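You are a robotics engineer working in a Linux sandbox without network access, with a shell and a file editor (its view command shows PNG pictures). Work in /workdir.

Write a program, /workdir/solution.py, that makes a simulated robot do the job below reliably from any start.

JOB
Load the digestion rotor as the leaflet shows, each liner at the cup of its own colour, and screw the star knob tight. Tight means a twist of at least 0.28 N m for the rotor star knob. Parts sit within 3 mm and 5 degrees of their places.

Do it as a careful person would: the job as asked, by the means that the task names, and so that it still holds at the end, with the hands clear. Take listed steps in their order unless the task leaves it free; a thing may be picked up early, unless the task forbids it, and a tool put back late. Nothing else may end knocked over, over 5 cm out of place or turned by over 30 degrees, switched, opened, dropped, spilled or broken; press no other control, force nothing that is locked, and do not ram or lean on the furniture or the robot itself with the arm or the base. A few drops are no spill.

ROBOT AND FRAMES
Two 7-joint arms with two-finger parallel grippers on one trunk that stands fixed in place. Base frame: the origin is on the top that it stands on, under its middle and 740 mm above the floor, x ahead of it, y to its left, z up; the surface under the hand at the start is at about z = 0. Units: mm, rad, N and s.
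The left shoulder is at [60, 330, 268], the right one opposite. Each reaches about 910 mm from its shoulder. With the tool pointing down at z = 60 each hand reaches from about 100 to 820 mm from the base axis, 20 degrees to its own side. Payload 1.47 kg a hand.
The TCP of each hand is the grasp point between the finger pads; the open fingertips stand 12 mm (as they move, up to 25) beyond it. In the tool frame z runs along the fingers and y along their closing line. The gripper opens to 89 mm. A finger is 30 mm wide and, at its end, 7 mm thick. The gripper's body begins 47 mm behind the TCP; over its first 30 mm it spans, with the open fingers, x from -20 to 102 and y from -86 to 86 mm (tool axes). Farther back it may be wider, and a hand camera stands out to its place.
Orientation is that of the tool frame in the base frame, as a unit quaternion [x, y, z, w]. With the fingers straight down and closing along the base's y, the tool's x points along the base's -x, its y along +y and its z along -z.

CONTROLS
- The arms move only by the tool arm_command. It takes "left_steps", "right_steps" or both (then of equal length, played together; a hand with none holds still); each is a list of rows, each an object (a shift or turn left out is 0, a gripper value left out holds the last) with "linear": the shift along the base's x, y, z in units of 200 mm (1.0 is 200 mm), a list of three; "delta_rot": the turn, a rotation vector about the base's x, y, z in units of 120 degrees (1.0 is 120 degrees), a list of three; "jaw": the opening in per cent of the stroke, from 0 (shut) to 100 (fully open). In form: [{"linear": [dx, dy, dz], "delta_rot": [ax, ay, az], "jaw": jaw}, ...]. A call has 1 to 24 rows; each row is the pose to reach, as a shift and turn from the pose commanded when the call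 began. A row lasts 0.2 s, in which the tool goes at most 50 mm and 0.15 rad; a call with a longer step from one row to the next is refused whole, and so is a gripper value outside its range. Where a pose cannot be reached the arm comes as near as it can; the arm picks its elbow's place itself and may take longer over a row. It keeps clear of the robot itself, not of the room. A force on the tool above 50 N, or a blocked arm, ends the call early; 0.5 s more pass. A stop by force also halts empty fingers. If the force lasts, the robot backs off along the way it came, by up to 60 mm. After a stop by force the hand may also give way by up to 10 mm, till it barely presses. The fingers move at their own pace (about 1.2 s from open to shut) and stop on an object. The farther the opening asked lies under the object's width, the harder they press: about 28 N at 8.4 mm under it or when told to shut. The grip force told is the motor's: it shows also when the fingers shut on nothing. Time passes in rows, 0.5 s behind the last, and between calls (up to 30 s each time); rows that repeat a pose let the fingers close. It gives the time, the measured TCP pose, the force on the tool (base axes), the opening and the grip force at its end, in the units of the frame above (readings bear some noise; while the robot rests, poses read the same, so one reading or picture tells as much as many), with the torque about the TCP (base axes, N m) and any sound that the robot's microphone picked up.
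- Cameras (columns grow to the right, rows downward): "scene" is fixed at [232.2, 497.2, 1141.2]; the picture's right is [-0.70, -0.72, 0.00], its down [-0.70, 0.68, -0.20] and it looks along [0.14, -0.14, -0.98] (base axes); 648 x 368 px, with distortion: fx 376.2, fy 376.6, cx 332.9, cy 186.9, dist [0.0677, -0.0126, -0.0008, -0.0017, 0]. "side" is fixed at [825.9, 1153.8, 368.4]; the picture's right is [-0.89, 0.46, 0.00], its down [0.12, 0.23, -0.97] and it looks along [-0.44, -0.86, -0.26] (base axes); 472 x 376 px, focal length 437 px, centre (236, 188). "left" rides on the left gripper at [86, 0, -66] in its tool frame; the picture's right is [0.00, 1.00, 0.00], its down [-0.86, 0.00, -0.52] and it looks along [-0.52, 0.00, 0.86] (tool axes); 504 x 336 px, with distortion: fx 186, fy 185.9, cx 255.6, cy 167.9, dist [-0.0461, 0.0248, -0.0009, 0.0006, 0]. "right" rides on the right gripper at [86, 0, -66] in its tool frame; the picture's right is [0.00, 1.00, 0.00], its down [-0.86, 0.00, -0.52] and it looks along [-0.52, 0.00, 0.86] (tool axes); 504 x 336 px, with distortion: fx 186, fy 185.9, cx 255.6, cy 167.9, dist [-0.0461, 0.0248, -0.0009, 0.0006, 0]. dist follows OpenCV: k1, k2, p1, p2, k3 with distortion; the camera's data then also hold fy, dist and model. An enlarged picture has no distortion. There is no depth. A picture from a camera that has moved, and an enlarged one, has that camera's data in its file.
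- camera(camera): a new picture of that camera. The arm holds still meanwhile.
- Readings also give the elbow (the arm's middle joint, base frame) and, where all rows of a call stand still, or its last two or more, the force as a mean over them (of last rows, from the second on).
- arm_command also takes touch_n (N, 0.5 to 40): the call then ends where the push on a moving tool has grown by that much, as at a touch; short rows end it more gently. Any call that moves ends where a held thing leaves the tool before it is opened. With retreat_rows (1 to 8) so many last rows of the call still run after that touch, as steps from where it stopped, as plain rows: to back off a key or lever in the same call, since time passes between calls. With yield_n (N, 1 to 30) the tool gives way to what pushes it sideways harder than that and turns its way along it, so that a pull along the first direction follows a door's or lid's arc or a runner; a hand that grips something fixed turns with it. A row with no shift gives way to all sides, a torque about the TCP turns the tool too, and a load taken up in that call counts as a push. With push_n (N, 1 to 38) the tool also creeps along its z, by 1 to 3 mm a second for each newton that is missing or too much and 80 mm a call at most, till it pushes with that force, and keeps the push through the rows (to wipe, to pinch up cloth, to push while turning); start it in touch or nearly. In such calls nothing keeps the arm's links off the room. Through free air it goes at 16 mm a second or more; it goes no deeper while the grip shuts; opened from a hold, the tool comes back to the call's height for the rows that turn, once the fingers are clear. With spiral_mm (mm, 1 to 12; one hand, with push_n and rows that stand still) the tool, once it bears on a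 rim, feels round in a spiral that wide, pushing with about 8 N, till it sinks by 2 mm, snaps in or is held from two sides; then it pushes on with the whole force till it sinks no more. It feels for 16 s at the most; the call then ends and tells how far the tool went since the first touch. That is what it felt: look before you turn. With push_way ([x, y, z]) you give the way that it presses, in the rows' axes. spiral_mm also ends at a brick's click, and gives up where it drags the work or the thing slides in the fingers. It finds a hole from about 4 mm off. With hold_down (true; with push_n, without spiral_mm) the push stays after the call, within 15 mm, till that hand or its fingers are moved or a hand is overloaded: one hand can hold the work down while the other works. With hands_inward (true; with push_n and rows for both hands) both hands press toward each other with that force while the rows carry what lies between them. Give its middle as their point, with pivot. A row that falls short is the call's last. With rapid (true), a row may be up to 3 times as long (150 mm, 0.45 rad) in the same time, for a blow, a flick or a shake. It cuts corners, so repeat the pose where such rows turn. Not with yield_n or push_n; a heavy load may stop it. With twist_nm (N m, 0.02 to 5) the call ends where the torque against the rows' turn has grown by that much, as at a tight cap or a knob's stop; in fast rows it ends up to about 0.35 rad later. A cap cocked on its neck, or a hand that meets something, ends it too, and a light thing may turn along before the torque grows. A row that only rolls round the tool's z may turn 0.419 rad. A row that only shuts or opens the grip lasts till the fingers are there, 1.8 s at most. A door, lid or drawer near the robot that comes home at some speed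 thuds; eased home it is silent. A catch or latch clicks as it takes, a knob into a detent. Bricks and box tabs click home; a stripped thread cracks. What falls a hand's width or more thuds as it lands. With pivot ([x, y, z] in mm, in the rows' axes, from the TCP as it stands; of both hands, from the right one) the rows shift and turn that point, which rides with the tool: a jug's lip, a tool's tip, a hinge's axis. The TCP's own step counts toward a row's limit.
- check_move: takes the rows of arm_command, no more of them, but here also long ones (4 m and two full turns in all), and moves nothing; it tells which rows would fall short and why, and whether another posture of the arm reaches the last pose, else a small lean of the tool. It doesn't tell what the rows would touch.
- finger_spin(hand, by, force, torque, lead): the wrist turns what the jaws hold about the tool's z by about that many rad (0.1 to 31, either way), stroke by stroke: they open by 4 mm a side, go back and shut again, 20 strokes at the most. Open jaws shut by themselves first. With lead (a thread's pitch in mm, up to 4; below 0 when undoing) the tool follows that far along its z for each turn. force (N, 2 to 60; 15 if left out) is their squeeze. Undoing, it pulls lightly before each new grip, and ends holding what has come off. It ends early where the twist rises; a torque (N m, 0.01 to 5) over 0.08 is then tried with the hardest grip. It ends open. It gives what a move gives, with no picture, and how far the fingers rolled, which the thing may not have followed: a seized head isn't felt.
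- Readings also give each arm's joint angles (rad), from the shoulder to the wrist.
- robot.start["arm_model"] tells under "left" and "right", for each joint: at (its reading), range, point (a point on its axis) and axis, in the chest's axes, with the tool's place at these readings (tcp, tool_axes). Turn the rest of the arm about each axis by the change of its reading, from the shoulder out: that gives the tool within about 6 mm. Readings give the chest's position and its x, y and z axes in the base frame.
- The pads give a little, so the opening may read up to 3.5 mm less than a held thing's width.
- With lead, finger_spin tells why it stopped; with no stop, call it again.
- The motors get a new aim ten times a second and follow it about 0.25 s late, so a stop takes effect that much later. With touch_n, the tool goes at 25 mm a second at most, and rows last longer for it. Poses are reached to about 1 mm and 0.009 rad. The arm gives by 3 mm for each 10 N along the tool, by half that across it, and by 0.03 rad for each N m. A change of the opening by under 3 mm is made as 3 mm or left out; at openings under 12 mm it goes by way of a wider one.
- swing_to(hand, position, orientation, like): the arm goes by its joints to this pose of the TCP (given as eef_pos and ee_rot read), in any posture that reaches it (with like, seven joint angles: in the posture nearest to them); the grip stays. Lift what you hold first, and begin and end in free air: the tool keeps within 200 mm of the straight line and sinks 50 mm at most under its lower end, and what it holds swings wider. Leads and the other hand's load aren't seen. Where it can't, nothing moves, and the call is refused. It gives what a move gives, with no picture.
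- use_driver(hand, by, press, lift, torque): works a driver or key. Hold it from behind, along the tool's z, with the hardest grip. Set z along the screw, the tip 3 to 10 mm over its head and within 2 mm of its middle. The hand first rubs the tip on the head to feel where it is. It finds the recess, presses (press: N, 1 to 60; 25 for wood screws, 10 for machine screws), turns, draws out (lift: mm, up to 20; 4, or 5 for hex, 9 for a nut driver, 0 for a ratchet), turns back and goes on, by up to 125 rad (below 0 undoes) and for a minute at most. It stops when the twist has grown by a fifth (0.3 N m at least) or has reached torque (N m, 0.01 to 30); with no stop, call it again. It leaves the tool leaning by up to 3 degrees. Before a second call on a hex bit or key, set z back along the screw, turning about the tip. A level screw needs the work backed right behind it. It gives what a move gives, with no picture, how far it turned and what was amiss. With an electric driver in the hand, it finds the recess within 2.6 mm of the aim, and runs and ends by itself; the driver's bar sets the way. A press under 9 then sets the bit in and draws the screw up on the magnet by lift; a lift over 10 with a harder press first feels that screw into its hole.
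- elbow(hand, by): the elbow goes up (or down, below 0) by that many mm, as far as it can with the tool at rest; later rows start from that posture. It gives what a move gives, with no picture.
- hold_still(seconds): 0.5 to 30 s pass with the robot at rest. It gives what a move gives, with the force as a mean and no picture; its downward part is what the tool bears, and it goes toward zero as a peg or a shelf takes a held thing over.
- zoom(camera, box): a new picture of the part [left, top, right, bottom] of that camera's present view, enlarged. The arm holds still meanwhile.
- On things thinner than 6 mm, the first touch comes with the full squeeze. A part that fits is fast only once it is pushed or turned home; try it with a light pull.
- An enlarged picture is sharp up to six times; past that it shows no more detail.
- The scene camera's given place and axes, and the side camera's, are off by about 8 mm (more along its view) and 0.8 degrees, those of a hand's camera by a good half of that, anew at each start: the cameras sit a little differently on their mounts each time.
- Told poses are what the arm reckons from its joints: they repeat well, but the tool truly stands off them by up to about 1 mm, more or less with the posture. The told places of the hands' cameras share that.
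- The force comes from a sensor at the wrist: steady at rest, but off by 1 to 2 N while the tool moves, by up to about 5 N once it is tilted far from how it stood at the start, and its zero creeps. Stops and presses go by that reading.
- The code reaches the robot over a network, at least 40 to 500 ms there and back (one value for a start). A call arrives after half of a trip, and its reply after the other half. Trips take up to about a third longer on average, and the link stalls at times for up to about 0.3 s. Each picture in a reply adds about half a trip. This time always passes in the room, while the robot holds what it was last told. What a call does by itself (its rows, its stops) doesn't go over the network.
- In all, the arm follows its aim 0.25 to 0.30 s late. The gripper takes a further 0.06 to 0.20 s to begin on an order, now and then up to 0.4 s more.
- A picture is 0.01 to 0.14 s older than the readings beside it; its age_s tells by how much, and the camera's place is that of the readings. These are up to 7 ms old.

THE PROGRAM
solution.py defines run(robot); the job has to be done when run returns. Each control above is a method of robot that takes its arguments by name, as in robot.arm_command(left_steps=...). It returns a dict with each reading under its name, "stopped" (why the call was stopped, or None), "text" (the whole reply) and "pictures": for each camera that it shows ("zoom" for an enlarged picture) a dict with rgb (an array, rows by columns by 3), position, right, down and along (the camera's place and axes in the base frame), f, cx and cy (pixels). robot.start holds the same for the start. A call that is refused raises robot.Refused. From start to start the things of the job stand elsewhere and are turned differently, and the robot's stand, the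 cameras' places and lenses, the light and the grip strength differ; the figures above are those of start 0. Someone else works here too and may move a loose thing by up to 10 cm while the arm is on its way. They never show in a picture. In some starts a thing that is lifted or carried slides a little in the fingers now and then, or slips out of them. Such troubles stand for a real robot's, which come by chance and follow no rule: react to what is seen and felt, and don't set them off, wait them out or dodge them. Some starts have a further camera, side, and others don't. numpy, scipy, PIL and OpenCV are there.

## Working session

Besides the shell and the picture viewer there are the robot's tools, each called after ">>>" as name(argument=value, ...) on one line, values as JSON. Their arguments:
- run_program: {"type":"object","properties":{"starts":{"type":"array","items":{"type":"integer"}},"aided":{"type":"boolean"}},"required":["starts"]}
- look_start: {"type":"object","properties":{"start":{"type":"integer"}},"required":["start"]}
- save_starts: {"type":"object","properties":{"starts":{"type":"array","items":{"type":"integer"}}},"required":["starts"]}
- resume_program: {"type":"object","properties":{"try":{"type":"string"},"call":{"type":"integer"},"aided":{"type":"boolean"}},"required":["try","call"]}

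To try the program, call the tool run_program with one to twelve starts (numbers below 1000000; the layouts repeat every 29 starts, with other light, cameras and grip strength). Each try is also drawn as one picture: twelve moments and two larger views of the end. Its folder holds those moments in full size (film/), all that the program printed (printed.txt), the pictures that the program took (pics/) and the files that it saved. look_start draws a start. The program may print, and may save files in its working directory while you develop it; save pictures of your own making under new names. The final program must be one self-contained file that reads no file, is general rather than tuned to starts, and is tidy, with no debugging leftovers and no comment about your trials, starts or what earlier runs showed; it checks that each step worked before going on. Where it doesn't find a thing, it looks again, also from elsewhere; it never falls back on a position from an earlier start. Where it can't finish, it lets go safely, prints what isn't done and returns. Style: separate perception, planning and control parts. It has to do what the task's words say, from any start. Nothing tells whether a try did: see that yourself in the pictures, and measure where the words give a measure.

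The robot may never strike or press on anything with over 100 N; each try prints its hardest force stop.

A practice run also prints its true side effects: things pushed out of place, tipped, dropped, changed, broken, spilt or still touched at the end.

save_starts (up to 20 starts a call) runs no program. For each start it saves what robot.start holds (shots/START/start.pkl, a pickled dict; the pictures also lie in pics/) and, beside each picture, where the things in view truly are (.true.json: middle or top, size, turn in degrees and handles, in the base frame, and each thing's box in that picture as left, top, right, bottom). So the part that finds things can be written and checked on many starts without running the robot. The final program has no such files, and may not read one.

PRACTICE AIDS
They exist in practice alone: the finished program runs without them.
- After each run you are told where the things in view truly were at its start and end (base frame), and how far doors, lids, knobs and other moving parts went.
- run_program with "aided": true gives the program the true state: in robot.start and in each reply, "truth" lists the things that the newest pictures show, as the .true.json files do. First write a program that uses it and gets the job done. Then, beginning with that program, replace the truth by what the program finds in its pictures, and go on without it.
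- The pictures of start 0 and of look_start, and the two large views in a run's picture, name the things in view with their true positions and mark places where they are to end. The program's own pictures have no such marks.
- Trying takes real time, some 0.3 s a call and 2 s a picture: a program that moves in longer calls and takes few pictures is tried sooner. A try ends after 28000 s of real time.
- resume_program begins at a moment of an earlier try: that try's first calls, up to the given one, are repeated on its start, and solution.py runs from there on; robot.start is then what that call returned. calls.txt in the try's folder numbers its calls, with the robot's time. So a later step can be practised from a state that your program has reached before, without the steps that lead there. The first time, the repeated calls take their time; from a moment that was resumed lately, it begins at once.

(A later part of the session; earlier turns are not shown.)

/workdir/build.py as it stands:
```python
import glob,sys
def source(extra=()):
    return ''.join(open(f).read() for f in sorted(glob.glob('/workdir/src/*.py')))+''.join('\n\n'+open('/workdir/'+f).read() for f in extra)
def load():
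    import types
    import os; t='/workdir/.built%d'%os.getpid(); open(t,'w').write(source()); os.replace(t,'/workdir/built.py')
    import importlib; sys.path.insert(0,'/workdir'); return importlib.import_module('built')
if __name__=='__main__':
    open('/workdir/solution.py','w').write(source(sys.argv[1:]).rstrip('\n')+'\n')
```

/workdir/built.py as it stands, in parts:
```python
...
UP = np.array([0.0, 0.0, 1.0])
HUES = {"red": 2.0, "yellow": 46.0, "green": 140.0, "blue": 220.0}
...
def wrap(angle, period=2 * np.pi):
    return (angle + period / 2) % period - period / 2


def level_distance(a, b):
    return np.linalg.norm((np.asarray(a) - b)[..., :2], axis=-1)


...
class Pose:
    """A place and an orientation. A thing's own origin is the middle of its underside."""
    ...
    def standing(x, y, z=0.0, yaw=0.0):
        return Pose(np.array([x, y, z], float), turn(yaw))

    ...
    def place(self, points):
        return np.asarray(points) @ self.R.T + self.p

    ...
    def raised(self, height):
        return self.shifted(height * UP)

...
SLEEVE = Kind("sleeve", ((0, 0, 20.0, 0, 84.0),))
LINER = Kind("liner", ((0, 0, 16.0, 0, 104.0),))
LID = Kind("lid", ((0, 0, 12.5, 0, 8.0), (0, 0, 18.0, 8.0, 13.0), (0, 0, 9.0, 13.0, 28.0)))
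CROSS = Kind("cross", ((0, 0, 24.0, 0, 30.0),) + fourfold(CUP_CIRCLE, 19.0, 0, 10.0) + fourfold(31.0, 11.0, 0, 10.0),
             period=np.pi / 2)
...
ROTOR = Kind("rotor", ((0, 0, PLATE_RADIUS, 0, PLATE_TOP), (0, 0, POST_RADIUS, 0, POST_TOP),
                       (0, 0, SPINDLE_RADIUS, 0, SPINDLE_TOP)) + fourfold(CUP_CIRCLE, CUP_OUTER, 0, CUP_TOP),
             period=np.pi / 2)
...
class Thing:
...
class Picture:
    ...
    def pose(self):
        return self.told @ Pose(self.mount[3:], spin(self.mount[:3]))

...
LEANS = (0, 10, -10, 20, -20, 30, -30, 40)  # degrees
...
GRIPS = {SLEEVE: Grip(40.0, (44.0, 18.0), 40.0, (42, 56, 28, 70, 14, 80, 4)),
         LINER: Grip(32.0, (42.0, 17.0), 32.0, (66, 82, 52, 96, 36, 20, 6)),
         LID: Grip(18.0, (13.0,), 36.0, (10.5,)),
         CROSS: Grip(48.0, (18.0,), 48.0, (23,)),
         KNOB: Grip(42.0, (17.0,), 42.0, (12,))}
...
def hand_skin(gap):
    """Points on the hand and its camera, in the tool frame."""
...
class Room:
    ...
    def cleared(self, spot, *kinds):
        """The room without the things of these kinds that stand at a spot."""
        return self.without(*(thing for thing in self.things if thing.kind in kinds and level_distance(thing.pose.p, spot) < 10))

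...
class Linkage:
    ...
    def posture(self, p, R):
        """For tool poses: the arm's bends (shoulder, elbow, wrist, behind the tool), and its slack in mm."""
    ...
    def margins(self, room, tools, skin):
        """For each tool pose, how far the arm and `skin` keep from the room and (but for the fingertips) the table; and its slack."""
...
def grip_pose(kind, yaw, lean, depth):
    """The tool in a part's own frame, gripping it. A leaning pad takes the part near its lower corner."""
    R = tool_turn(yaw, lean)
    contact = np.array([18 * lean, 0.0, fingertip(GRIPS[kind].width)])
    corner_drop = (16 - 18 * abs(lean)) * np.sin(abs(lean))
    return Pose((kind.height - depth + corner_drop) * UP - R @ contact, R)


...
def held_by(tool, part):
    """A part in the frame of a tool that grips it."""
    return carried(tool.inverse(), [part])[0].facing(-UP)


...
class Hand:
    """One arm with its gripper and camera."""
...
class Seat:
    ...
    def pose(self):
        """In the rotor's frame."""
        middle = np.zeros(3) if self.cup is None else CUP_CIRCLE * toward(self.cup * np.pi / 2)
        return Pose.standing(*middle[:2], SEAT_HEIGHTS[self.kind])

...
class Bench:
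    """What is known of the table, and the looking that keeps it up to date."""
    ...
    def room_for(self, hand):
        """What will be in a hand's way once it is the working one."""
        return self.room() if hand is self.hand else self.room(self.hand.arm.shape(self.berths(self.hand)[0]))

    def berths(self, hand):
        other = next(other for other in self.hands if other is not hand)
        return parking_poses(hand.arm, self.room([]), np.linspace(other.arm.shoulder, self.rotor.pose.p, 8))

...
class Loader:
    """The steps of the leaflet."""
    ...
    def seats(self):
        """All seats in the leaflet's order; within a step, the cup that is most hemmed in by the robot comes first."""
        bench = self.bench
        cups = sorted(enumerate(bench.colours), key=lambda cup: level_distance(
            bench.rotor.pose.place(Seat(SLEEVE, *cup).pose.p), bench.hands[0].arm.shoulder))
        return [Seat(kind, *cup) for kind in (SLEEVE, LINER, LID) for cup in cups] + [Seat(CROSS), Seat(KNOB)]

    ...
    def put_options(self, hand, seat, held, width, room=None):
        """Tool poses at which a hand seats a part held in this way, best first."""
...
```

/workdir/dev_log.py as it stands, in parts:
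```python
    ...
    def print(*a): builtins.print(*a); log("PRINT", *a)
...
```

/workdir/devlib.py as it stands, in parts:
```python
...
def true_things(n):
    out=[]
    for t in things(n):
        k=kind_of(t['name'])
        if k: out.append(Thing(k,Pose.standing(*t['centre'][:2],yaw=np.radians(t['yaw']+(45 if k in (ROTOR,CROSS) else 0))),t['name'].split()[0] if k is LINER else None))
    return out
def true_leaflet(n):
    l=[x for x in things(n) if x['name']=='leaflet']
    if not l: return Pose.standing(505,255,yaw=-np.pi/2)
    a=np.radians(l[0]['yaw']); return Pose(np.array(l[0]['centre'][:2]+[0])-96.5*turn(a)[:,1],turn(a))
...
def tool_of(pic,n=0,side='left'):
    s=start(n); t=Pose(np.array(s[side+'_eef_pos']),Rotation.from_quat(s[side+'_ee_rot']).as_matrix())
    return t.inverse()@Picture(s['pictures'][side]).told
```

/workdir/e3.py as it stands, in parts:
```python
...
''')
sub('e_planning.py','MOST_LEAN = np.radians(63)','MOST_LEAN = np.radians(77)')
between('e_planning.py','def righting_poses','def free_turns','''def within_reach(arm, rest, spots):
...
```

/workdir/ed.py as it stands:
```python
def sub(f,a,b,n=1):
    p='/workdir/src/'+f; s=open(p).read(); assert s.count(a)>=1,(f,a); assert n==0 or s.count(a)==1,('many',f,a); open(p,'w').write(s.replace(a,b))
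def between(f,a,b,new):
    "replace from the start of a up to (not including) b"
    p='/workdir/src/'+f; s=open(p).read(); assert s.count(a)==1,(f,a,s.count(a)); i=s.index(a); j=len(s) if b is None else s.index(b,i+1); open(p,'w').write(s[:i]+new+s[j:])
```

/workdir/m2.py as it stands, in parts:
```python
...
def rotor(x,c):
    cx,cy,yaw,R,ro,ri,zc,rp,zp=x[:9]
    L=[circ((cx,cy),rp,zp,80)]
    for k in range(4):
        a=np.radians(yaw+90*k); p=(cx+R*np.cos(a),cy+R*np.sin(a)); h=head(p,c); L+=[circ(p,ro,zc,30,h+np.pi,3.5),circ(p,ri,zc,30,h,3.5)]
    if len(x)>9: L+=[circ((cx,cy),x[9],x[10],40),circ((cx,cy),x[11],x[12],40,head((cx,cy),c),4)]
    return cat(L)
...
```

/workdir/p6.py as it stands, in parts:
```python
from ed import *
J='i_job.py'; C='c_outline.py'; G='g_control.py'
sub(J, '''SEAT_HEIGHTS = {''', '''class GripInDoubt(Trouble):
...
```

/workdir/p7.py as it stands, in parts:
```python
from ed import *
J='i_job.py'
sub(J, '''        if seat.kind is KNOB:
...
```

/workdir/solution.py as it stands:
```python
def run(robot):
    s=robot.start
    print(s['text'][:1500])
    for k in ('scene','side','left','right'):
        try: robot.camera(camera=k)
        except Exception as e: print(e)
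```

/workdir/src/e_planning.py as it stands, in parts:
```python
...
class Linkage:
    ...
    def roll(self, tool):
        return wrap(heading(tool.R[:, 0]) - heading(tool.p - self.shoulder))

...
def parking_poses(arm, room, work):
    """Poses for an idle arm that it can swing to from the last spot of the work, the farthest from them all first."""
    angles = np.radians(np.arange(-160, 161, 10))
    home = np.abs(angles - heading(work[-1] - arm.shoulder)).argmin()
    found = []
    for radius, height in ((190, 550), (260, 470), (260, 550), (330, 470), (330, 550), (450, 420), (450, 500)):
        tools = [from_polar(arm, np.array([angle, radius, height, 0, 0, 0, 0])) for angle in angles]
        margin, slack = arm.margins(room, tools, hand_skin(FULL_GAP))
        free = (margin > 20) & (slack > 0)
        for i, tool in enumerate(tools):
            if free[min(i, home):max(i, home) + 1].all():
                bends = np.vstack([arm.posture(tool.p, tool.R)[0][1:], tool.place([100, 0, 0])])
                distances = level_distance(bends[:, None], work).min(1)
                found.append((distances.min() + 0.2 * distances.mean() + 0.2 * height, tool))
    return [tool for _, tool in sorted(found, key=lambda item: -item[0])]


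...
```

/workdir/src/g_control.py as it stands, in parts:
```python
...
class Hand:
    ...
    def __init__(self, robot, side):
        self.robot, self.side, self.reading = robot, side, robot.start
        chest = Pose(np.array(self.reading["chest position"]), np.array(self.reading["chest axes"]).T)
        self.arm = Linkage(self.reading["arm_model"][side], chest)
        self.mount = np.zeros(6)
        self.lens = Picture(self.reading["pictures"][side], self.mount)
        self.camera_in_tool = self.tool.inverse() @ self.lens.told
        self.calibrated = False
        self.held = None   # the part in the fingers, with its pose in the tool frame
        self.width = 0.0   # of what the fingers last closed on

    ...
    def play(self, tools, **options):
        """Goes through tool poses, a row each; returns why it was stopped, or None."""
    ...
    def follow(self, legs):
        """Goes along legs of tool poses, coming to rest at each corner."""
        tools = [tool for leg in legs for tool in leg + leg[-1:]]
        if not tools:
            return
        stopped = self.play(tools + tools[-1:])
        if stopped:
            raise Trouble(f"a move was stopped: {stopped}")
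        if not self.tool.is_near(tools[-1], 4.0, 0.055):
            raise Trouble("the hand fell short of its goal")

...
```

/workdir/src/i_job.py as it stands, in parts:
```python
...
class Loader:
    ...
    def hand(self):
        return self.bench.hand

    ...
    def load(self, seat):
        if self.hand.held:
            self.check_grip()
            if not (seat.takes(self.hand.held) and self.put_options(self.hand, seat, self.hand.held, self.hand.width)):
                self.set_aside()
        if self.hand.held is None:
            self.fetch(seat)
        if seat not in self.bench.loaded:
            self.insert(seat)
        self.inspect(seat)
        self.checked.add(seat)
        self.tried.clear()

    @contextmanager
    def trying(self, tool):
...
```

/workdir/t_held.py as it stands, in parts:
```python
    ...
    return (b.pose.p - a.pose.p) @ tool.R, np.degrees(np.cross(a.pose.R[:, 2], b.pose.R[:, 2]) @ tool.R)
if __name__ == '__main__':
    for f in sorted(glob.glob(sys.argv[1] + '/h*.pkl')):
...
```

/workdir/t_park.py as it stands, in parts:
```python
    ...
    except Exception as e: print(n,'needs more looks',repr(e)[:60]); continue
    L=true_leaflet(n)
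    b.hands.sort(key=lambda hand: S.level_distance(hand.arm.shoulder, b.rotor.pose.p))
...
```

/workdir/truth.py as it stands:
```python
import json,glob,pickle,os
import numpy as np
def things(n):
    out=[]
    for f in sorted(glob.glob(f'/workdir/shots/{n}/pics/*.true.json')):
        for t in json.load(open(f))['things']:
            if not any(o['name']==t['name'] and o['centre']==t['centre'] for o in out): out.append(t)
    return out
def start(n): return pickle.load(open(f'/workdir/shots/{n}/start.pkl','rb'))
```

```bash
cd /workdir; sed -i "s/    L=true_leaflet(n)/    L=true_leaflet(n) if any(t['name']=='leaflet' for t in things(n)) else b.leaflet/" t_park.py; time python3 t_park.py 2>&1 | tail -n +7
```

```text
6 6 L err [0. 0.] 0.0 rot err [20. -9.] idle right berth 0 [-100.  450.  500.] 29 margin start -22.0 min -22.0 x range 482.0 1163.0 y -592.0 222.0
7 7 L err [14. -3.] -0.7 rot err [-12. -15.] idle right berth 0 [ 20. 190. 550.] 33 margin start 80.0 min 78.0 x range 28.0 527.0 y -122.0 122.0
8 8 L err [ 7. -7.] -0.2 rot err [-15.  -3.] idle right berth 0 [ 20. 190. 550.] 34 margin start 56.0 min 56.0 x range -16.0 483.0 y -111.0 133.0
9 9 L err [-2.  1.] -0.4 rot err [-1.  1.] idle right berth 0 [ 30. 190. 550.] 21 margin start 152.0 min 84.0 x range 16.0 459.0 y -139.0 116.0
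10 10 L err [ 17. -27.] -0.6 rot err [-24. -12.] idle left berth 0 [ 40. 450. 500.] 38 margin start 163.0 min 90.0 x range -990.0 -176.0 y -245.0 60.0
11 11 L err [-3. -4.] -0.0 rot err [ 6. 14.] idle right berth 0 [160. 190. 550.] 22 margin start 104.0 min 68.0 x range -21.0 743.0 y -345.0 81.0
12 12 L err [ 3. -5.] -0.4 rot err [ 4. 21.] idle right berth 0 [ 20. 190. 550.] 34 margin start 109.0 min 67.0 x range -127.0 409.0 y -126.0 133.0
13 13 L err [ 5. -2.] -0.4 rot err [ 5. -1.] idle right berth 0 [ 20. 190. 550.] 33 margin start 80.0 min 59.0 x range -97.0 412.0 y -107.0 141.0
14 14 L err [-8. -4.] -0.8 rot err [ -0. -14.] idle left berth 0 [-20. 190. 550.] 35 margin start 75.0 min 53.0 x range -492.0 30.0 y -108.0 147.0
15 15 L err [-2. -4.] 0.3 rot err [-4.  6.] idle right berth 0 [ 30. 190. 550.] 21 margin start 119.0 min 78.0 x range -100.0 421.0 y -123.0 122.0
16 16 L err [1. 6.] 0.9 rot err [ 3. 24.] idle right berth 0 [160. 190. 550.] 26 margin start 75.0 min 51.0 x range -56.0 732.0 y -356.0 90.0
17 17 L err [2. 2.] 0.0 rot err [ 0. -4.] idle right berth 0 [ 30. 190. 550.] 21 margin start 155.0 min 77.0 x range -26.0 417.0 y -132.0 123.0
18 18 L err [-4. -3.] -0.3 rot err [-2.  3.] idle right berth 0 [110. 260. 550.] 20 margin start 160.0 min 65.0 x range -1.0 540.0 y -362.0 22.0
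19 19 L err [-11.  -5.] -0.6 rot err [18. 11.] idle right berth 0 [ 30. 190. 550.] 21 margin start 71.0 min 67.0 x range -77.0 406.0 y -73.0 133.0
20 20 L err [-16.  -4.] 1.3 rot err [18. 15.] idle right berth 0 [ 30. 190. 550.] 21 margin start 74.0 min 58.0 x range 58.0 526.0 y -66.0 142.0
21 21 L err [-1. -6.] 0.8 rot err [ -1. -10.] idle left berth 0 [-30. 190. 550.] 21 margin start 93.0 min 78.0 x range -505.0 -19.0 y -88.0 122.0
22 22 L err [-0.  4.] 0.2 rot err [11. -0.] idle right berth 0 [ 20. 190. 550.] 34 margin start 73.0 min 54.0 x range -100.0 408.0 y -102.0 146.0
23 23 L err [-2. -3.] -0.4 rot err [-1.  9.] idle right berth 0 [ 20. 190. 550.] 34 margin start 54.0 min 54.0 x range -52.0 488.0 y -108.0 134.0
25 25 L err [-2. -3.] -0.2 rot err [-2.  1.] idle right berth 0 [ 20. 190. 550.] 32 margin start 176.0 min 63.0 x range 2.0 494.0 y -155.0 137.0
26 26 L err [-2. -5.] -0.2 rot err [3. 3.] idle right berth 0 [ 20. 190. 550.] 30 margin start 173.0 min 67.0 x range -17.0 509.0 y -153.0 133.0
27 27 L err [-6.  4.] -1.3 rot err [16. -4.] idle right berth 0 [ 30. 190. 550.] 21 margin start 106.0 min 83.0 x range -61.0 440.0 y -109.0 117.0
28 28 L err [4. 3.] -1.0 rot err [-6. 12.] idle right berth 0 [ 20. 190. 550.] 30 margin start 167.0 min 62.0 x range 30.0 556.0 y -155.0 138.0
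29 0 L err [ 6. 11.] -0.1 rot err [-4. -7.] idle right berth 0 [ 30. 190. 550.] 21 margin start 143.0 min 72.0 x range 5.0 453.0 y -148.0 128.0
30 1 L err [3. 3.] -0.3 rot err [-6. -7.] idle right berth 0 [ 30. 190. 550.] 21 margin start 160.0 min 82.0 x range -4.0 445.0 y -145.0 118.0
31 2 L err [-3. -5.] -0.2 rot err [-5.  5.] idle right berth 0 [ 20. 190. 550.] 31 margin start 155.0 min 63.0 x range 13.0 534.0 y -142.0 137.0
32 3 L err [ 2. -1.] -0.4 rot err [-1. -2.] idle right berth 0 [120. 190. 550.] 19 margin start 181.0 min 62.0 x range -32.0 588.0 y -330.0 17.0
33 4 L err [ 1. -2.] -0.2 rot err [-6. 22.] idle right berth 0 [ 30. 190. 550.] 21 margin start 85.0 min 71.0 x range -114.0 365.0 y -75.0 129.0
34 5 L err [-3. -2.] -0.1 rot err [-20.  -3.] idle right berth 0 [ 40. 190. 550.] 20 margin start 75.0 min 75.0 x range -31.0 457.0 y -90.0 114.0
35 6 L err [0. 0.] 0.0 rot err [-6. 12.] idle right berth 0 [-100.  450.  500.] 38 margin start -42.0 min -42.0 x range 506.0 1177.0 y -576.0 242.0
36 7 L err [-3.  1.] -0.1 rot err [ 4. -0.] idle right berth 0 [160. 190. 550.] 21 margin start 188.0 min 64.0 x range 36.0 783.0 y -341.0 10.0
37 8 L err [ 1. -3.] -0.5 rot err [-1. -4.] idle right berth 0 [ 20. 190. 550.] 30 margin start 78.0 min 67.0 x range 3.0 529.0 y -68.0 133.0
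38 9 L err [-1. -2.] 0.6 rot err [13. -3.] idle right berth 0 [ 20. 190. 550.] 34 margin start 101.0 min 56.0 x range -43.0 485.0 y -112.0 144.0
39 10 L err [3. 5.] 1.1 rot err [11. -5.] idle left berth 0 [ 40. 450. 500.] 41 margin start 163.0 min 90.0 x range -990.0 -118.0 y -304.0 8.0
1010 24 L err [-1. -1.] -0.5 rot err [-2. -6.] idle right berth 0 [ 30. 190. 550.] 21 margin start 72.0 min 72.0 x range -32.0 441.0 y -83.0 121.0
1014 28 L err [-1.  1.] -1.5 rot err [ 6. -6.] idle right berth 0 [ 30. 190. 550.] 21 margin start 145.0 min 89.0 x range 39.0 481.0 y -143.0 111.0
1016 1 L err [ 6. -2.] 0.4 rot err [-13.  -0.] idle right berth 0 [ 30. 190. 550.] 21 margin start 149.0 min 82.0 x range -3.0 445.0 y -143.0 118.0
1020 5 L err [-3. -3.] -0.5 rot err [1. 7.] idle right berth 0 [ 40. 190. 550.] 20 margin start 71.0 min 71.0 x range -62.0 457.0 y -86.0 115.0
1021 6 L err [0. 0.] 0.0 rot err [-19.  -2.] idle right berth 0 [-100.  330.  550.] 38 margin start 62.0 min 62.0 x range 494.0 1044.0 y -545.0 138.0
1025 10 L err [5. 3.] 0.1 rot err [ 1. -8.] idle left berth 0 [ 40. 450. 500.] 30 margin start 208.0 min 90.0 x range -990.0 -161.0 y -223.0 103.0
1029 14 L err [-1. -7.] -1.0 rot err [  9. -23.] idle left berth 0 [-30. 190. 550.] 21 margin start 107.0 min 75.0 x range -465.0 5.0 y -76.0 125.0
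1036 21 L err [8. 1.] -0.3 rot err [ -6. -18.] idle left berth 0 [-20. 190. 550.] 31 margin start 154.0 min 57.0 x range -580.0 -60.0 y -144.0 143.0
1039 24 L err [-2.  1.] 0.3 rot err [ 7. -2.] idle right berth 0 [ 20. 190. 550.] 32 margin start 133.0 min 57.0 x range 9.0 516.0 y -135.0 143.0
1043 28 L err [-6.  1.] -0.1 rot err [6. 4.] idle right berth 0 [ 20. 190. 550.] 34 margin start 99.0 min 61.0 x range -19.0 508.0 y -117.0 139.0
1045 1 L err [ 2. -1.] -0.1 rot err [ 3. 14.] idle right berth 0 [ 30. 190. 550.] 21 margin start 82.0 min 75.0 x range -37.0 445.0 y -80.0 125.0
1049 5 L err [4. 4.] -0.5 rot err [  7. -15.] idle right berth 0 [ 40. 190. 550.] 20 margin start 124.0 min 87.0 x range 25.0 457.0 y -121.0 113.0
1050 6 L err [0. 0.] 0.0 rot err [-3. 13.] idle right berth 0 [-100.  450.  500.] 29 margin start -43.0 min -43.0 x range 503.0 1186.0 y -569.0 243.0
1054 10 L err [12. -1.] 0.7 rot err [ -3. -14.] idle left berth 0 [ 40. 450. 500.] 30 margin start 208.0 min 90.0 x range -990.0 -164.0 y -223.0 102.0
1058 14 L err [ -4. -24.] 0.9 rot err [-13. -16.] idle left berth 0 [-40. 190. 550.] 20 margin start 156.0 min 115.0 x range -459.0 -7.0 y -166.0 85.0
1065 21 L err [-3. -7.] 3.3 rot err [-2. 14.] idle left berth 0 [-40. 190. 550.] 20 margin start 81.0 min 81.0 x range -499.0 -33.0 y -99.0 93.0
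1068 24 L err [-2.  5.] -0.7 rot err [18. -6.] idle right berth 0 [ 20. 190. 550.] 34 margin start 79.0 min 57.0 x range -35.0 470.0 y -105.0 143.0
1074 1 L err [-2.  7.] 0.2 rot err [ 6. -1.] idle right berth 0 [ 20. 190. 550.] 34 margin start 65.0 min 54.0 x range -31.0 473.0 y -101.0 146.0
1097 24 L err [-6.  3.] -0.9 rot err [8. 1.] idle right berth 0 [ 30. 190. 550.] 21 margin start 73.0 min 73.0 x range -32.0 442.0 y -83.0 121.0
1103 1 L err [-5.  1.] 0.2 rot err [-6. -1.] idle right berth 0 [ 20. 190. 550.] 34 margin start 87.0 min 54.0 x range -53.0 472.0 y -109.0 146.0
real	1m46.155s
user	3m5.677s
sys	0m11.093s
```

```bash
cd /workdir; python3 - <<'E'
from ed import *
sub('e_planning.py',"found.append((distances.min() + 0.2 * distances.mean() + 0.2 * height, tool))","found.append((min(distances.min() + 0.2 * distances.mean(), 700) + 0.2 * height - 0.1 * radius, tool))")
sub('g_control.py',"""        self.calibrated = False
""","""        self.calibrated = False
        self.wary = False  # after bumping into something, it moves slowly and stops at a touch
""")
sub('g_control.py',"""        stopped = self.play(tools + tools[-1:])
        if stopped:
            raise""","""        stopped = self.play(tools + tools[-1:], **({"touch_n": 15.0} if self.wary else {}))
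        if stopped:
            self.wary |= "force" in stopped or "blocked" in stopped
            raise""")
sub('i_job.py',"""        self.tried.clear()
""","""        self.tried.clear()
        self.hand.wary = False
""")
E
grep -h "\[call" runs/*/log.txt | sed -E 's/^ *[0-9]* *\[call [0-9]+ //; s/[0-9.]+/N/g' | cut -c1-150 | sort | uniq -c | sort -rn | head -20; python3 t_park.py 0 3 6 7 10 11 14 16 18 21 35 39 1021 1050 1025
```

```text
    577 elbow] None 
    411 arm_command] stopped in row N (left hand): the force on the tool changed by as much as was asked; the commanded pose now lies on the row's line, as fa
    115 arm_command] stopped in row N (right hand): the force on the tool changed by as much as was asked; the commanded pose now lies on the row's line, as f
     21 arm_command] stopped in row N (left hand): the torque grew by the amount asked; the commanded pose is now the measured one 
     10 arm_command] stopped in row N (right hand): the torque grew by the amount asked; the commanded pose is now the measured one 
     10 arm_command] stopped in row N (left hand): the held thing left the tool; the commanded pose is now the measured one 
      9 arm_command] stopped in row N (left hand): the force on the tool passed its limit at N N (the readings are from after the stop); the commanded pose is
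      3 arm_command] stopped in row N (right hand): the held thing left the tool; the commanded pose is now the measured one 
0 0 L err [2. 2.] -0.2 rot err [-1. -1.] idle right berth 0 [ 30. 190. 550.] 21 margin start 87.0 min 66.0 x range -15.0 452.0 y -69.0 134.0
3 3 L err [1. 2.] -0.9 rot err [13. -3.] idle right berth 0 [120. 190. 550.] 21 margin start 77.0 min 63.0 x range -56.0 588.0 y -330.0 77.0
6 6 L err [0. 0.] 0.0 rot err [20. -9.] idle right berth 0 [-160.  190.  550.] 46 margin start -22.0 min -22.0 x range 482.0 1069.0 y -729.0 222.0
7 7 L err [14. -3.] -0.7 rot err [-12. -15.] idle right berth 0 [ 20. 190. 550.] 33 margin start 80.0 min 78.0 x range 28.0 527.0 y -122.0 122.0
10 10 L err [ 17. -27.] -0.6 rot err [-24. -12.] idle left berth 0 [-160.  190.  550.] 22 margin start 163.0 min 163.0 x range -621.0 -176.0 y -739.0 13.0
11 11 L err [-3. -4.] -0.0 rot err [ 6. 14.] idle right berth 0 [160. 190. 550.] 22 margin start 104.0 min 68.0 x range -21.0 743.0 y -345.0 81.0
14 14 L err [-8. -4.] -0.8 rot err [ -0. -14.] idle left berth 0 [-20. 190. 550.] 35 margin start 75.0 min 53.0 x range -492.0 30.0 y -108.0 147.0
16 16 L err [1. 6.] 0.9 rot err [ 3. 24.] idle right berth 0 [160. 190. 550.] 26 margin start 75.0 min 51.0 x range -56.0 732.0 y -356.0 90.0
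18 18 L err [-4. -3.] -0.3 rot err [-2.  3.] idle right berth 0 [ 30. 190. 550.] 21 margin start 160.0 min 86.0 x range -1.0 433.0 y -137.0 114.0
21 21 L err [-1. -6.] 0.8 rot err [ -1. -10.] idle left berth 0 [-30. 190. 550.] 21 margin start 93.0 min 78.0 x range -505.0 -19.0 y -88.0 122.0
35 6 L err [0. 0.] 0.0 rot err [-6. 12.] idle right berth 0 [-160.  190.  550.] 46 margin start -42.0 min -42.0 x range 506.0 1085.0 y -701.0 242.0
39 10 L err [3. 5.] 1.1 rot err [11. -5.] idle left berth 0 [-160.  190.  550.] 23 margin start 163.0 min 163.0 x range -621.0 -118.0 y -738.0 8.0
1021 6 L err [0. 0.] 0.0 rot err [-19.  -2.] idle right berth 0 [-160.  190.  550.] 45 margin start 62.0 min 62.0 x range 494.0 1013.0 y -690.0 138.0
1050 6 L err [0. 0.] 0.0 rot err [-3. 13.] idle right berth 0 [-160.  190.  550.] 46 margin start -43.0 min -43.0 x range 503.0 1092.0 y -707.0 243.0
1025 10 L err [5. 3.] 0.1 rot err [ 1. -8.] idle left berth 0 [-160.  190.  550.] 33 margin start 208.0 min 208.0 x range -647.0 -161.0 y -739.0 -59.0
```

```bash
cd /workdir; cat lg.sh; grep -n "PRINT" runs/026_start33/log.txt runs/026_start39/log.txt
```

```text
#!/bin/bash
# the unusual lines of a try's log
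grep -v -E "pic [0-9]|turned|measure |  off|coloured|confirm [a-z]+ 0\.[6-9]|sight rotor|elbow|asked|fallen\?|gripped|parts \[|seated| put |down (True|False)|choice .* True|tight|wrench|found .* 0.00 0\.[0-5]" $1/log.txt | awk '!($2=="found" && $1<70)' | awk '!($2=="held" && $3>0.6)' | grep -v -E "pick [a-z]+ [A-Za-z]+ \[.* -?0\.  \] moved" | cut -c1-${2:-160}
runs/026_start33/log.txt:43: 60 PRINT sleeve at the green cup: this grip can't seat the part
runs/026_start33/log.txt:60: 86 PRINT sleeve at the green cup: this grip can't seat the part
runs/026_start33/log.txt:216:250 PRINT liner at the yellow cup: the part sat off its place
runs/026_start33/log.txt:240:274 PRINT liner at the yellow cup: the part sat off its place
runs/026_start33/log.txt:483:551 PRINT The rotor is loaded and the knob tightened to 0.47 N m.
runs/026_start39/log.txt:205:225 PRINT liner at the yellow cup: the part sat off its place
runs/026_start39/log.txt:446:502 PRINT The rotor is loaded and the knob tightened to 0.45 N m.
```

```bash
cd /workdir; python3 - <<'E'
from ed import *
sub('e_planning.py',"found.append((min(distances.min() + 0.2 * distances.mean(), 700) + 0.2 * height - 0.1 * radius, tool))","""apart = min(distances.min() + 0.2 * distances.mean(), 650)
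                found.append((apart + 0.2 * height - 0.1 * radius - 2 * abs(angles[i] - angles[home]), tool))""")
E
python3 t_park.py 0 3 6 7 10 11 14 16 18 21 35 39 1021 1050 1025; sed -n 25,75p runs/026_start33/log.txt | cut -c1-200; sed -n 190,262p runs/026_start33/log.txt | cut -c1-200
```

```text
0 0 L err [2. 2.] -0.2 rot err [-1. -1.] idle right berth 0 [ 30. 190. 550.] 21 margin start 87.0 min 66.0 x range -15.0 452.0 y -69.0 134.0
3 3 L err [1. 2.] -0.9 rot err [13. -3.] idle right berth 0 [120. 190. 550.] 21 margin start 77.0 min 63.0 x range -56.0 588.0 y -330.0 77.0
6 6 L err [0. 0.] 0.0 rot err [20. -9.] idle right berth 0 [ 10. 190. 550.] 26 margin start -22.0 min -22.0 x range 455.0 656.0 y -310.0 222.0
7 7 L err [14. -3.] -0.7 rot err [-12. -15.] idle right berth 0 [ 20. 190. 550.] 33 margin start 80.0 min 78.0 x range 28.0 527.0 y -122.0 122.0
10 10 L err [ 17. -27.] -0.6 rot err [-24. -12.] idle left berth 0 [-20. 190. 550.] 22 margin start 163.0 min 163.0 x range -635.0 -176.0 y -334.0 13.0
11 11 L err [-3. -4.] -0.0 rot err [ 6. 14.] idle right berth 0 [150. 190. 550.] 22 margin start 104.0 min 68.0 x range -21.0 713.0 y -350.0 81.0
14 14 L err [-8. -4.] -0.8 rot err [ -0. -14.] idle left berth 0 [-20. 190. 550.] 35 margin start 75.0 min 53.0 x range -492.0 30.0 y -108.0 147.0
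16 16 L err [1. 6.] 0.9 rot err [ 3. 24.] idle right berth 0 [150. 190. 550.] 24 margin start 75.0 min 44.0 x range -56.0 697.0 y -361.0 90.0
18 18 L err [-4. -3.] -0.3 rot err [-2.  3.] idle right berth 0 [ 30. 190. 550.] 21 margin start 160.0 min 86.0 x range -1.0 433.0 y -137.0 114.0
21 21 L err [-1. -6.] 0.8 rot err [ -1. -10.] idle left berth 0 [-30. 190. 550.] 21 margin start 93.0 min 78.0 x range -505.0 -19.0 y -88.0 122.0
35 6 L err [0. 0.] 0.0 rot err [-6. 12.] idle right berth 0 [ 10. 190. 550.] 23 margin start -42.0 min -42.0 x range 452.0 680.0 y -289.0 242.0
39 10 L err [3. 5.] 1.1 rot err [11. -5.] idle left berth 0 [-20. 190. 550.] 22 margin start 163.0 min 163.0 x range -635.0 -118.0 y -334.0 8.0
1021 6 L err [0. 0.] 0.0 rot err [-19.  -2.] idle right berth 0 [ 10. 190. 550.] 23 margin start 62.0 min 62.0 x range 444.0 668.0 y -278.0 138.0
1050 6 L err [0. 0.] 0.0 rot err [-3. 13.] idle right berth 0 [ 10. 190. 550.] 26 margin start -43.0 min -43.0 x range 477.0 677.0 y -289.0 243.0
1025 10 L err [5. 3.] 0.1 rot err [ 1. -8.] idle left berth 0 [-20. 190. 550.] 22 margin start 208.0 min 208.0 x range -635.0 -161.0 y -334.0 -59.0
 35 found knob [158.47 -86.43  10.45] 0.00 0.94 None True True
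 36 found liner [277.3  -19.7   51.98] 0.00 0.87 green True True
 37 found sleeve [344.2  157.01  42.02] 0.00 0.24 None True True
 39     [call 39 elbow] None 
 41 found liner [175.02  21.62  52.05] 0.00 0.89 blue True True
 42 found liner [ 94.89 -29.14  52.04] 0.00 0.84 red True True
 43 found sleeve [380.01 453.53  42.  ] 0.00 0.23 None True True
 44 found sleeve [494.34 279.96  41.98] 0.00 0.28 None True True
 45 found sleeve [322.75 164.44  42.  ] 0.00 0.24 None True True
 48 found sleeve [479.54 127.8   41.8 ] 0.00 0.82 None True True
 48 parts [[sleeve None [412.00 476.00]] [sleeve None [344.00 119.00]] [sleeve None [557.00 262.00]] [lid None [453.00 188.00]] [lid None [400.00 68.00]] [lid None [487.00 238.00]] [cross None [500.00
 48 choice left -8.76 True
 51 pick sleeve None [480.66 125.35   0.  ] moved [ 1.12 -2.45  0.2 ] 0.91 [ -0.46 466.53  68.49   1.25   0.    -0.52  -0.  ]
 55 confirm sleeve 0.92 [ 0.17  0.56 -0.41] 1.00
 55    pic 1
 57 confirm sleeve 0.83 [ 0.18  0.38 -0.51] 1.00
 57    pic 2
 58 gripped 39.20 22.3 [ 0.5 -0.4  0.4]
 60 PRINT sleeve at the green cup: this grip can't seat the part
 63 held 0.79 shift [-0.57  0.29 -0.68] turn [-0.1   0.28  0.  ] gap 39.20
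 63    pic 3
 63 set down sleeve [305.9   50.63  -0.  ] 0.00 [ -0.84 370.28  69.27  -1.26   0.    -0.53   0.  ]
 66     [call 66 elbow] None 
 67 held 0.84 shift [ 0.56 -1.15  0.98] turn [-0.21 -0.08  0.  ] gap 39.20
 67    pic 4
 70     [call 70 arm_command] stopped in row 8 (left hand): the force on the tool changed by as much as was asked; the commanded pose now lies on the row's line, as far along as the tool got 
 70   down [ 0.17 -0.19  0.11] [0.5 0.1 0.1] [ 1.21  0.01 -0.59  2.6   0.93  0.7  -2.25]
 72 choice left -8.76 True
 76     [call 76 elbow] None 
 77 pick sleeve None [414.14 476.37   0.  ] moved [2.6  0.16 0.34] 0.92 [  0.38 382.64  68.49   1.45   0.    -0.52   0.  ]
 81 confirm sleeve 0.93 [-0.81  0.89 -0.5 ] 1.00
 81    pic 5
 83 confirm sleeve 0.87 [-0.8   0.79 -0.42] 1.00
 83    pic 6
 84 gripped 40.00 24.7 [0.2 0.1 0.5]
 86 PRINT sleeve at the green cup: this grip can't seat the part
 89 held 0.88 shift [ 0.02 -0.01 -0.26] turn [-0.07  0.21  0.  ] gap 40.00
 89    pic 7
 89 set down sleeve [411.54 476.21  -0.  ] 0.00 [  0.41 379.52  68.88  -1.28  -0.    -0.53  -0.  ]
 92     [call 92 elbow] None 
 93 held 0.72 shift [-0.18 -0.31  0.79] turn [-0.03  0.23 -0.  ] gap 40.00
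 93    pic 8
 96     [call 96 arm_command] stopped in row 7 (left hand): the force on the tool changed by as much as was asked; the commanded pose now lies on the row's line, as far along as the tool got 
 96   down [0.88 0.33 0.1 ] [ 0.3 -0.4  0.5] [-0.16  0.04 -0.46  2.56  0.92  0.72 -2.24]
 98 choice left -8.76 True
101 pick sleeve None [409.9  478.18   0.  ] moved [-2.87  1.71  0.  ] 0.91 [  0.41 378.84  68.49  -1.28  -0.    -0.52  -0.  ]
105 confirm sleeve 0.92 [ 1.5  -1.24 -0.33] 1.00
105    pic 9
107 confirm sleeve 0.85 [ 1.3  -1.15 -0.39] 1.00
107    pic 10
108 gripped 40.00 23.7 [ 0.  -0.6  0.7]
222 confirm liner 0.77 [ 0.61 -0.27 -0.18] 1.00
222    pic 44
224 confirm liner 0.77 [ 0.45  0.12 -0.36] 1.00
224    pic 45
225 gripped 31.60 23.9 [ 1.  -0.7  1.6]
227 put liner at the yellow cup 12.88 [ -0.02 186.01 125.55   1.27   0.    -0.     0.  ]
230 held 0.76 shift [ 0.16 -0.21 -0.52] turn [-0.06 -0.3  -0.  ] gap 31.60
230    pic 46
230 measure rotor 0.83 shift [ 0.36 -0.16 -0.01] top [ 0.36 -0.16 -0.01] tilt 0.00
230    pic 47
232 held 0.82 shift [ 0.13 -0.25  0.15] turn [-0.16  0.13  0.  ] gap 31.60
232    pic 48
232 measure sleeve 0.85 shift [0.27 0.65 0.45] top [ 0.23 -0.28  0.45] tilt 0.41
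232    pic 49
232   off [ -0.31   0.07 117.58] 0.15 [-0.15 -1.12  0.12  2.84  0.11  1.42  1.14]
235   down False short 0.07 [ 0.26 -0.4  24.18] [ 0.4 -0.3 -0.5] 31.60
238 measure liner 0.96 shift [-0.1   2.36  0.04] top [-0.24  1.64  0.03] tilt 0.65
238    pic 50
238   coloured True
238   seated liner at the yellow cup [1.39 2.38 1.13] 0.65
241     [call 241 elbow] None 
245 confirm liner 0.65 [-0.39 -1.62 -1.43] 0.71
245    pic 51
247 confirm liner 0.67 [-0.24 -1.79 -1.17] 0.69
247    pic 52
248 gripped 32.00 23.9 [-0.3 -0.4  0.4]
250 PRINT liner at the yellow cup: the part sat off its place
251 put liner at the yellow cup 12.52 [ -0.02 185.91 126.05   1.44  -0.01   0.     0.  ]
253     [call 253 elbow] None 
254 held 0.77 shift [-0.04  0.99 -1.06] turn [ 0.64 -0.05 -0.  ] gap 32.00
254    pic 53
254 measure rotor 0.85 shift [-0.09  0.07  0.13] top [-0.09  0.07  0.13] tilt 0.00
254    pic 54
256 held 0.78 shift [-0.18 -0.09  0.26] turn [ 0.05  0.03 -0.  ] gap 32.00
256    pic 55
256 measure sleeve 0.87 shift [-0.29  0.9   0.26] top [-0.31  0.28  0.26] tilt 0.21
256    pic 56
256   off [ -0.41  -0.39 118.11] 0.00 [-0.07 -1.1   0.06  2.76  0.06  1.49  1.37]
259     [call 259 arm_command] stopped in row 16 (left hand): the force on the tool changed by as much as was asked; the commanded pose now lies on the row's line, as far along as the tool got 
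259   down True short -2.09 [ 0.79 -0.18 -2.09] [0.2 0.  0.8] 31.60
262 measure liner 0.96 shift [0.22 1.79 0.15] top [0.29 0.8  0.15] tilt 0.70
262    pic 57
262   coloured True
262   seated liner at the yellow cup [1.98 2.15 1.06] 0.70
265     [call 265 elbow] None 
269 confirm liner 0.63 [-0.03 -1.72 -1.05] 0.71
269    pic 58
271 confirm liner 0.60 [ 0.15 -1.72 -1.33] 0.68
271    pic 59
272 gripped 32.00 23.8 [-0.1 -0.7  0.8]
274 PRINT liner at the yellow cup: the part sat off its place
275 put liner at the yellow cup 12.24 [ -0.02 185.83 126.78   1.62  -0.01   0.     0.  ]
277     [call 277 elbow] None 
278 held 0.79 shift [ 0.85 -1.2  -0.44] turn [-0.76 -0.58  0.  ] gap 32.00
278    pic 60
278 measure rotor 0.85 shift [ 0.1  -0.02 -0.02] top [ 0.1  -0.02 -0.02] tilt 0.00
278    pic 61
280 held 0.84 shift [ 0.31 -0.09  0.42] turn [-0.16 -0.25 -0.  ] gap 32.00
280    pic 62
280 measure sleeve 0.85 shift [-0.26  0.44  0.15] top [-0.3  -0.06  0.15] tilt 0.13
280    pic 63
280   off [  0.45  -0.21 118.41] 0.51 [-0.27 -1.12  0.19  2.76  0.17  1.5   1.4 ]
283     [call 283 arm_command] stopped in row 16 (left hand): the force on the tool changed by as much as was asked; the commanded pose now lies on the row's line, as far along as the tool got 
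283   down True short -1.49 [ 0.38 -0.03 -1.49] [0.3 0.  0.6] 32.00
286 measure liner 0.97 shift [0.35 1.79 0.01] top [-0.08  1.11  0.01] tilt 0.56
286    pic 64
286   coloured True
286   seated liner at the yellow cup [1.17 2.27 0.81] 0.56
286 choice left 16.70 True
290 pick liner blue [174.2   21.74   0.  ] moved [1.08 1.01 0.  ] 0.75 [ -1.22 328.7   86.38  -0.09   0.     0.     0.  ]
294 confirm liner 0.76 [ 0.39 -0.45 -0.15] 1.00
294    pic 65
296 confirm liner 0.75 [ 0.51  0.42 -0.43] 1.00
```

```bash
cd /workdir; python3 - <<'E'
from ed import *
between('i_job.py',"        middle = part.kind.height / 2 * UP\n        askew","    def bears","""        off = part.middle - self.pose.place(part.kind.height / 2 * UP)
        askew = abs(wrap(part.pose.yaw, np.pi / 2)) if part.kind is CROSS else 0.0
        return level_distance(off, 0) < 2.7 and abs(off[2]) < 2.4 and max(part.pose.tilt, askew) < 0.06

""")
E
cat > t_cup.py <<'E'
from devlib import *
import built as S,sys
S.log=lambda *a:None
class R:
    class Refused(Exception): pass
def bench_for(n):
    r=R(); r.start=start(n)
    b=Bench(r); T=true_things(n)
    b.rotor=[t for t in T if t.kind is ROTOR][0]; b.loose=[t for t in T if t.kind is not ROTOR]; b.leaflet=true_leaflet(n); b.doubt=6
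    b.colours=list(HUES); b.table=[t.pose.p for t in b.loose]
    b.hands.sort(key=lambda hand: level_distance(hand.arm.shoulder, b.rotor.pose.p))
    b.hand,b.idle=b.hands
    g=b.berths(b.idle)[0]
    rd=dict(r.start); s=b.idle.side
    rd[s+'_eef_pos']=g.p; rd[s+'_ee_rot']=Rotation.from_matrix(g.R).as_quat(); rd[s+'_elbow']=b.idle.arm.posture(g.p,g.R)[0][1]
    b.idle.reading=rd
    return b
if __name__=='__main__':
  for n in map(int,sys.argv[1:]):
    b=bench_for(n); L=Loader(b)
    seat=L.seats()[0]
    print(n,'cup dist',[level_distance(b.rotor.pose.place(s.pose.p),b.hand.arm.shoulder).round() for s in L.seats()[:4]])
    for kind in (SLEEVE,LINER,LID):
      seat=replace(seat,kind=kind)
      for hand in b.hands:
        room=b.room_for(hand); out=[]
        for lean in LEANS:
          for depth in GRIPS[kind].depths:
            part=Thing(kind,Pose.standing(0,0)); tool=grip_pose(kind,0,np.radians(lean),depth)
            o=L.put_options(hand,seat,held_by(tool,part),GRIPS[kind].width,room)
            if o:
                t=o[0][1]; m,sl=hand.arm.margins(room.cleared(b.rotor.pose.place(seat.pose.p),SLEEVE,LINER),[t.raised(h) for h in np.linspace(0,170 if kind is SLEEVE else 100,6)],hand_skin(GRIPS[kind].width+9))
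                out.append(f'{lean}/{depth:.0f}: n{len(o)} w{o[0][0]:.0f} m{m.min():.0f} s{sl.min():.0f}')
        print('  ',kind.name,hand.side,' | '.join(out))
E
python3 t_cup.py 33 4 39
```

```text
33 cup dist [np.float64(166.0), np.float64(187.0), np.float64(246.0), np.float64(260.0)]
   sleeve left 10/44: n1 w-12 m3 s2 | 10/18: n6 w-6 m4 s15 | -10/18: n1 w-9 m1 s2 | 20/18: n3 w3 m5 s2 | -20/18: n1 w-3 m5 s2 | 30/44: n2 w-4 m2 s58 | 30/18: n5 w4 m5 s22 | -30/18: n1 w-1 m8 s4
   sleeve right 
   liner left 10/42: n15 w7 m13 s32 | 10/17: n15 w7 m13 s32 | -10/42: n7 w12 m13 s16 | -10/17: n7 w12 m13 s16 | 20/42: n14 w8 m10 s2 | 20/17: n14 w8 m10 s2 | -20/42: n4 w1 m10 s2 | -20/17: n4 w1 m10 s2 | 30/42: n9 w8 m9 s16 | 30/17: n9 w8 m9 s16 | -30/42: n2 w2 m9 s16 | -30/17: n2 w2 m9 s16
   liner right 20/42: n1 w-12 m1 s93 | 20/17: n1 w-12 m1 s93
   lid left 0/13: n28 w13 m15 s13 | 10/13: n24 w15 m18 s32 | -10/13: n13 w14 m23 s28 | 20/13: n23 w15 m20 s54 | -20/13: n9 w14 m13 s36 | 30/13: n23 w15 m20 s77 | -30/13: n7 w11 m13 s3
   lid right 20/13: n5 w3 m4 s69 | 30/13: n6 w1 m5 s72
4 cup dist [np.float64(166.0), np.float64(187.0), np.float64(246.0), np.float64(260.0)]
   sleeve left 10/44: n1 w-12 m3 s2 | 10/18: n6 w-6 m4 s15 | -10/18: n1 w-9 m1 s2 | 20/18: n3 w3 m5 s2 | -20/18: n1 w-3 m5 s2 | 30/44: n2 w-4 m2 s58 | 30/18: n5 w4 m5 s22 | -30/18: n1 w-1 m8 s4
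   sleeve right 
   liner left 10/42: n15 w7 m13 s32 | 10/17: n15 w7 m13 s32 | -10/42: n7 w12 m13 s16 | -10/17: n7 w12 m13 s16 | 20/42: n14 w8 m10 s2 | 20/17: n14 w8 m10 s2 | -20/42: n4 w1 m10 s2 | -20/17: n4 w1 m10 s2 | 30/42: n9 w8 m9 s16 | 30/17: n9 w8 m9 s16 | -30/42: n2 w2 m9 s16 | -30/17: n2 w2 m9 s16
   liner right 20/42: n1 w-12 m1 s93 | 20/17: n1 w-12 m1 s93
   lid left 0/13: n28 w13 m15 s13 | 10/13: n24 w15 m18 s32 | -10/13: n13 w14 m23 s29 | 20/13: n23 w15 m20 s54 | -20/13: n9 w14 m13 s37 | 30/13: n23 w15 m20 s77 | -30/13: n7 w11 m13 s3
   lid right 20/13: n5 w3 m5 s69 | 30/13: n6 w1 m5 s72
39 cup dist [np.float64(173.0), np.float64(174.0), np.float64(251.0), np.float64(252.0)]
   sleeve right 10/44: n1 w-13 m3 s2 | 10/18: n6 w4 m6 s1 | -10/18: n3 w1 m4 s4 | 20/44: n1 w5 m5 s12 | 20/18: n4 w8 m9 s12 | -20/44: n1 w-3 m5 s2 | -20/18: n3 w1 m9 s12 | 30/44: n5 w12 m13 s7 | 30/18: n6 w13 m13 s17 | -30/44: n1 w4 m13 s4 | -30/18: n1 w5 m13 s14
   sleeve left 
   liner right 10/42: n16 w12 m16 s2 | 10/17: n16 w12 m16 s2 | -10/42: n8 w13 m15 s18 | -10/17: n8 w13 m15 s18 | 20/42: n14 w13 m14 s12 | 20/17: n14 w13 m14 s12 | -20/42: n4 w6 m6 s25 | -20/17: n4 w6 m6 s25 | 30/42: n11 w13 m13 s28 | 30/17: n11 w13 m13 s28 | -30/42: n2 w5 m13 s21 | -30/17: n2 w5 m13 s21
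   liner left 20/42: n2 w-6 m2 s80 | 20/17: n3 w-5 m1 s81 | 30/42: n1 w-7 m4 s72 | 30/17: n2 w-1 m4 s72
   lid right 0/13: n27 w14 m15 s17 | 10/13: n25 w16 m18 s43 | -10/13: n14 w14 m26 s30 | 20/13: n23 w16 m20 s71 | -20/13: n10 w15 m18 s35 | 30/13: n23 w16 m20 s99 | -30/13: n7 w11 m12 s15
   lid left 20/13: n7 w8 m8 s56 | 30/13: n7 w8 m8 s64
```

```bash
cd /workdir; python3 - <<'E'
from ed import *
between('e_planning.py',"                worth = min(margin, 14)","    return sorted(ranked, key=lambda item: -item[0])\n\n\ndef pick_poses","""                worth = np.interp(margin, (1, 3.5, 5, 14), (-15, 0, 5, 14)) + np.interp(spare, (0, 6, 30), (-6, 0.6, 3))
                ranked.append((worth - 1.5 * abs(arm.roll(tool)) - penalty, tool))
""")
E
for d in runs/025* runs/026*; do echo $d; grep -B9 -A7 "twisted" $d/log.txt | grep -E "held|  off|down|twisted|off axis|measure knob" | head -6| cut -c1-150; done
```

```text
runs/025_start14
runs/025_start17
runs/025_start21
runs/025_start5
runs/026_start14
393 held 0.79 shift [ 0.07  0.27 -0.49] turn [ 0.1   0.08 -0.27] gap 41.50
393   off [-0.27 -0.54 49.14] 0.44 [ 0.05 -0.83  0.21  2.69  0.14  1.27 -0.75]
396   down True short -0.47 [-0.21  0.07  8.33] [0.4 0.  0.4] 41.50
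397   twisted [-0.61 -2.23  7.83] [-1.2 -4.7  3.9]
400 knob off axis [  0.11  -0.42 161.08]
400 measure knob 0.83 [-0.49  0.63  0.24] 161.43 -0.04
runs/026_start21
359 held 0.83 shift [ 0.31 -0.25 -0.2 ] turn [-0.14 -0.06  0.04] gap 41.60
359   off [ 0.01  0.73 48.97] 0.23 [ 0.68 -0.78 -0.23  2.66 -0.18  1.25 -0.38]
362   down True short -0.03 [-0.02  0.05  8.77] [ 0.5 -0.4 -0.7] 41.60
363   twisted [-0.12 -1.05  8.17] [ 1.1 -1.4  4.2]
366 knob off axis [ -0.    -0.53 161.31]
366 measure knob 0.80 [-1.08  0.02  0.14] 161.36 0.62
runs/026_start25
405 held 0.95 shift [-0.31  0.17  0.24] turn [-0.12 -0.01 -0.09] gap 41.60
405   off [-0.42  0.04 49.19] 0.31 [ 1.02 -0.46 -0.46  2.44 -0.21  1.13  0.8 ]
408   down True short 0.49 [0.26 0.06 9.29] [-0.1 -0.5  1. ] 41.60
409   twisted [-0.44 -0.54  8.59] [-4.  -1.3  3.8]
412 knob off axis [ -0.32   0.33 161.54]
412 measure knob 0.91 [ 0.8   0.57 -0.05] 161.27 1.05
runs/026_start28
355 held 0.93 shift [-0.24  0.04  0.24] turn [-0.16  0.13 -0.  ] gap 41.60
355   off [-0.18 -0.13 49.83] 0.43 [ 0.17 -0.61  0.31  2.56  0.2   1.18  0.63]
358   down True short 0.23 [ 0.72 -0.06  9.03] [ 3.6  1.2 -0.3] 41.60
359   twisted [-2.58 -1.16  8.43] [ 0.  -1.9  4.7]
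362 knob off axis [ -0.98  -0.12 160.76]
362 measure knob 0.78 [ 0.13 -0.07 -0.67] 161.02 0.59
runs/026_start33
465 held 0.86 shift [-0.06  0.12  0.05] turn [ 0.13 -0.12  0.05] gap 41.60
465   off [ 0.65 -0.34 48.88] 0.40 [ 0.15 -0.99  0.09  2.77  0.07  1.36  0.89]
468   down True short -0.64 [ 0.11 -0.92  8.16] [ 0.3 -1.2  1. ] 41.60
469   twisted [-2.69 -2.92  7.36] [ 0.8 -4.3  4.9]
472 knob off axis [ -0.2    0.2  160.46]
472 measure knob 0.80 [-0.72  0.2   0.1 ] 160.68 1.02
runs/026_start39
414 held 0.97 shift [ 0.23 -0.07  0.05] turn [-0.12 -0.08 -0.01] gap 41.50
414   off [ 0.48  0.17 48.85] 0.21 [ 0.22 -1.01 -0.11  2.78 -0.1   1.37 -0.86]
417   down True short -0.15 [-0.02  0.1   8.65] [-1.6  1.4  0.8] 41.50
418   twisted [0.18 0.   7.85] [-5.8 -1.3  5.1]
421 knob off axis [ -0.53  -0.67 160.84]
421 measure knob 0.90 [-0.51 -0.15 -0.01] 161.29 0.72
```

```bash
cd /workdir; cat > dev_wary.py <<'E'
_init = Hand.__init__
def _wary_init(self, robot, side):
    _init(self, robot, side); self.wary = True
Hand.__init__ = _wary_init
E
python3 build.py dev_log.py dev_wary.py
```

```text
(no output)
```

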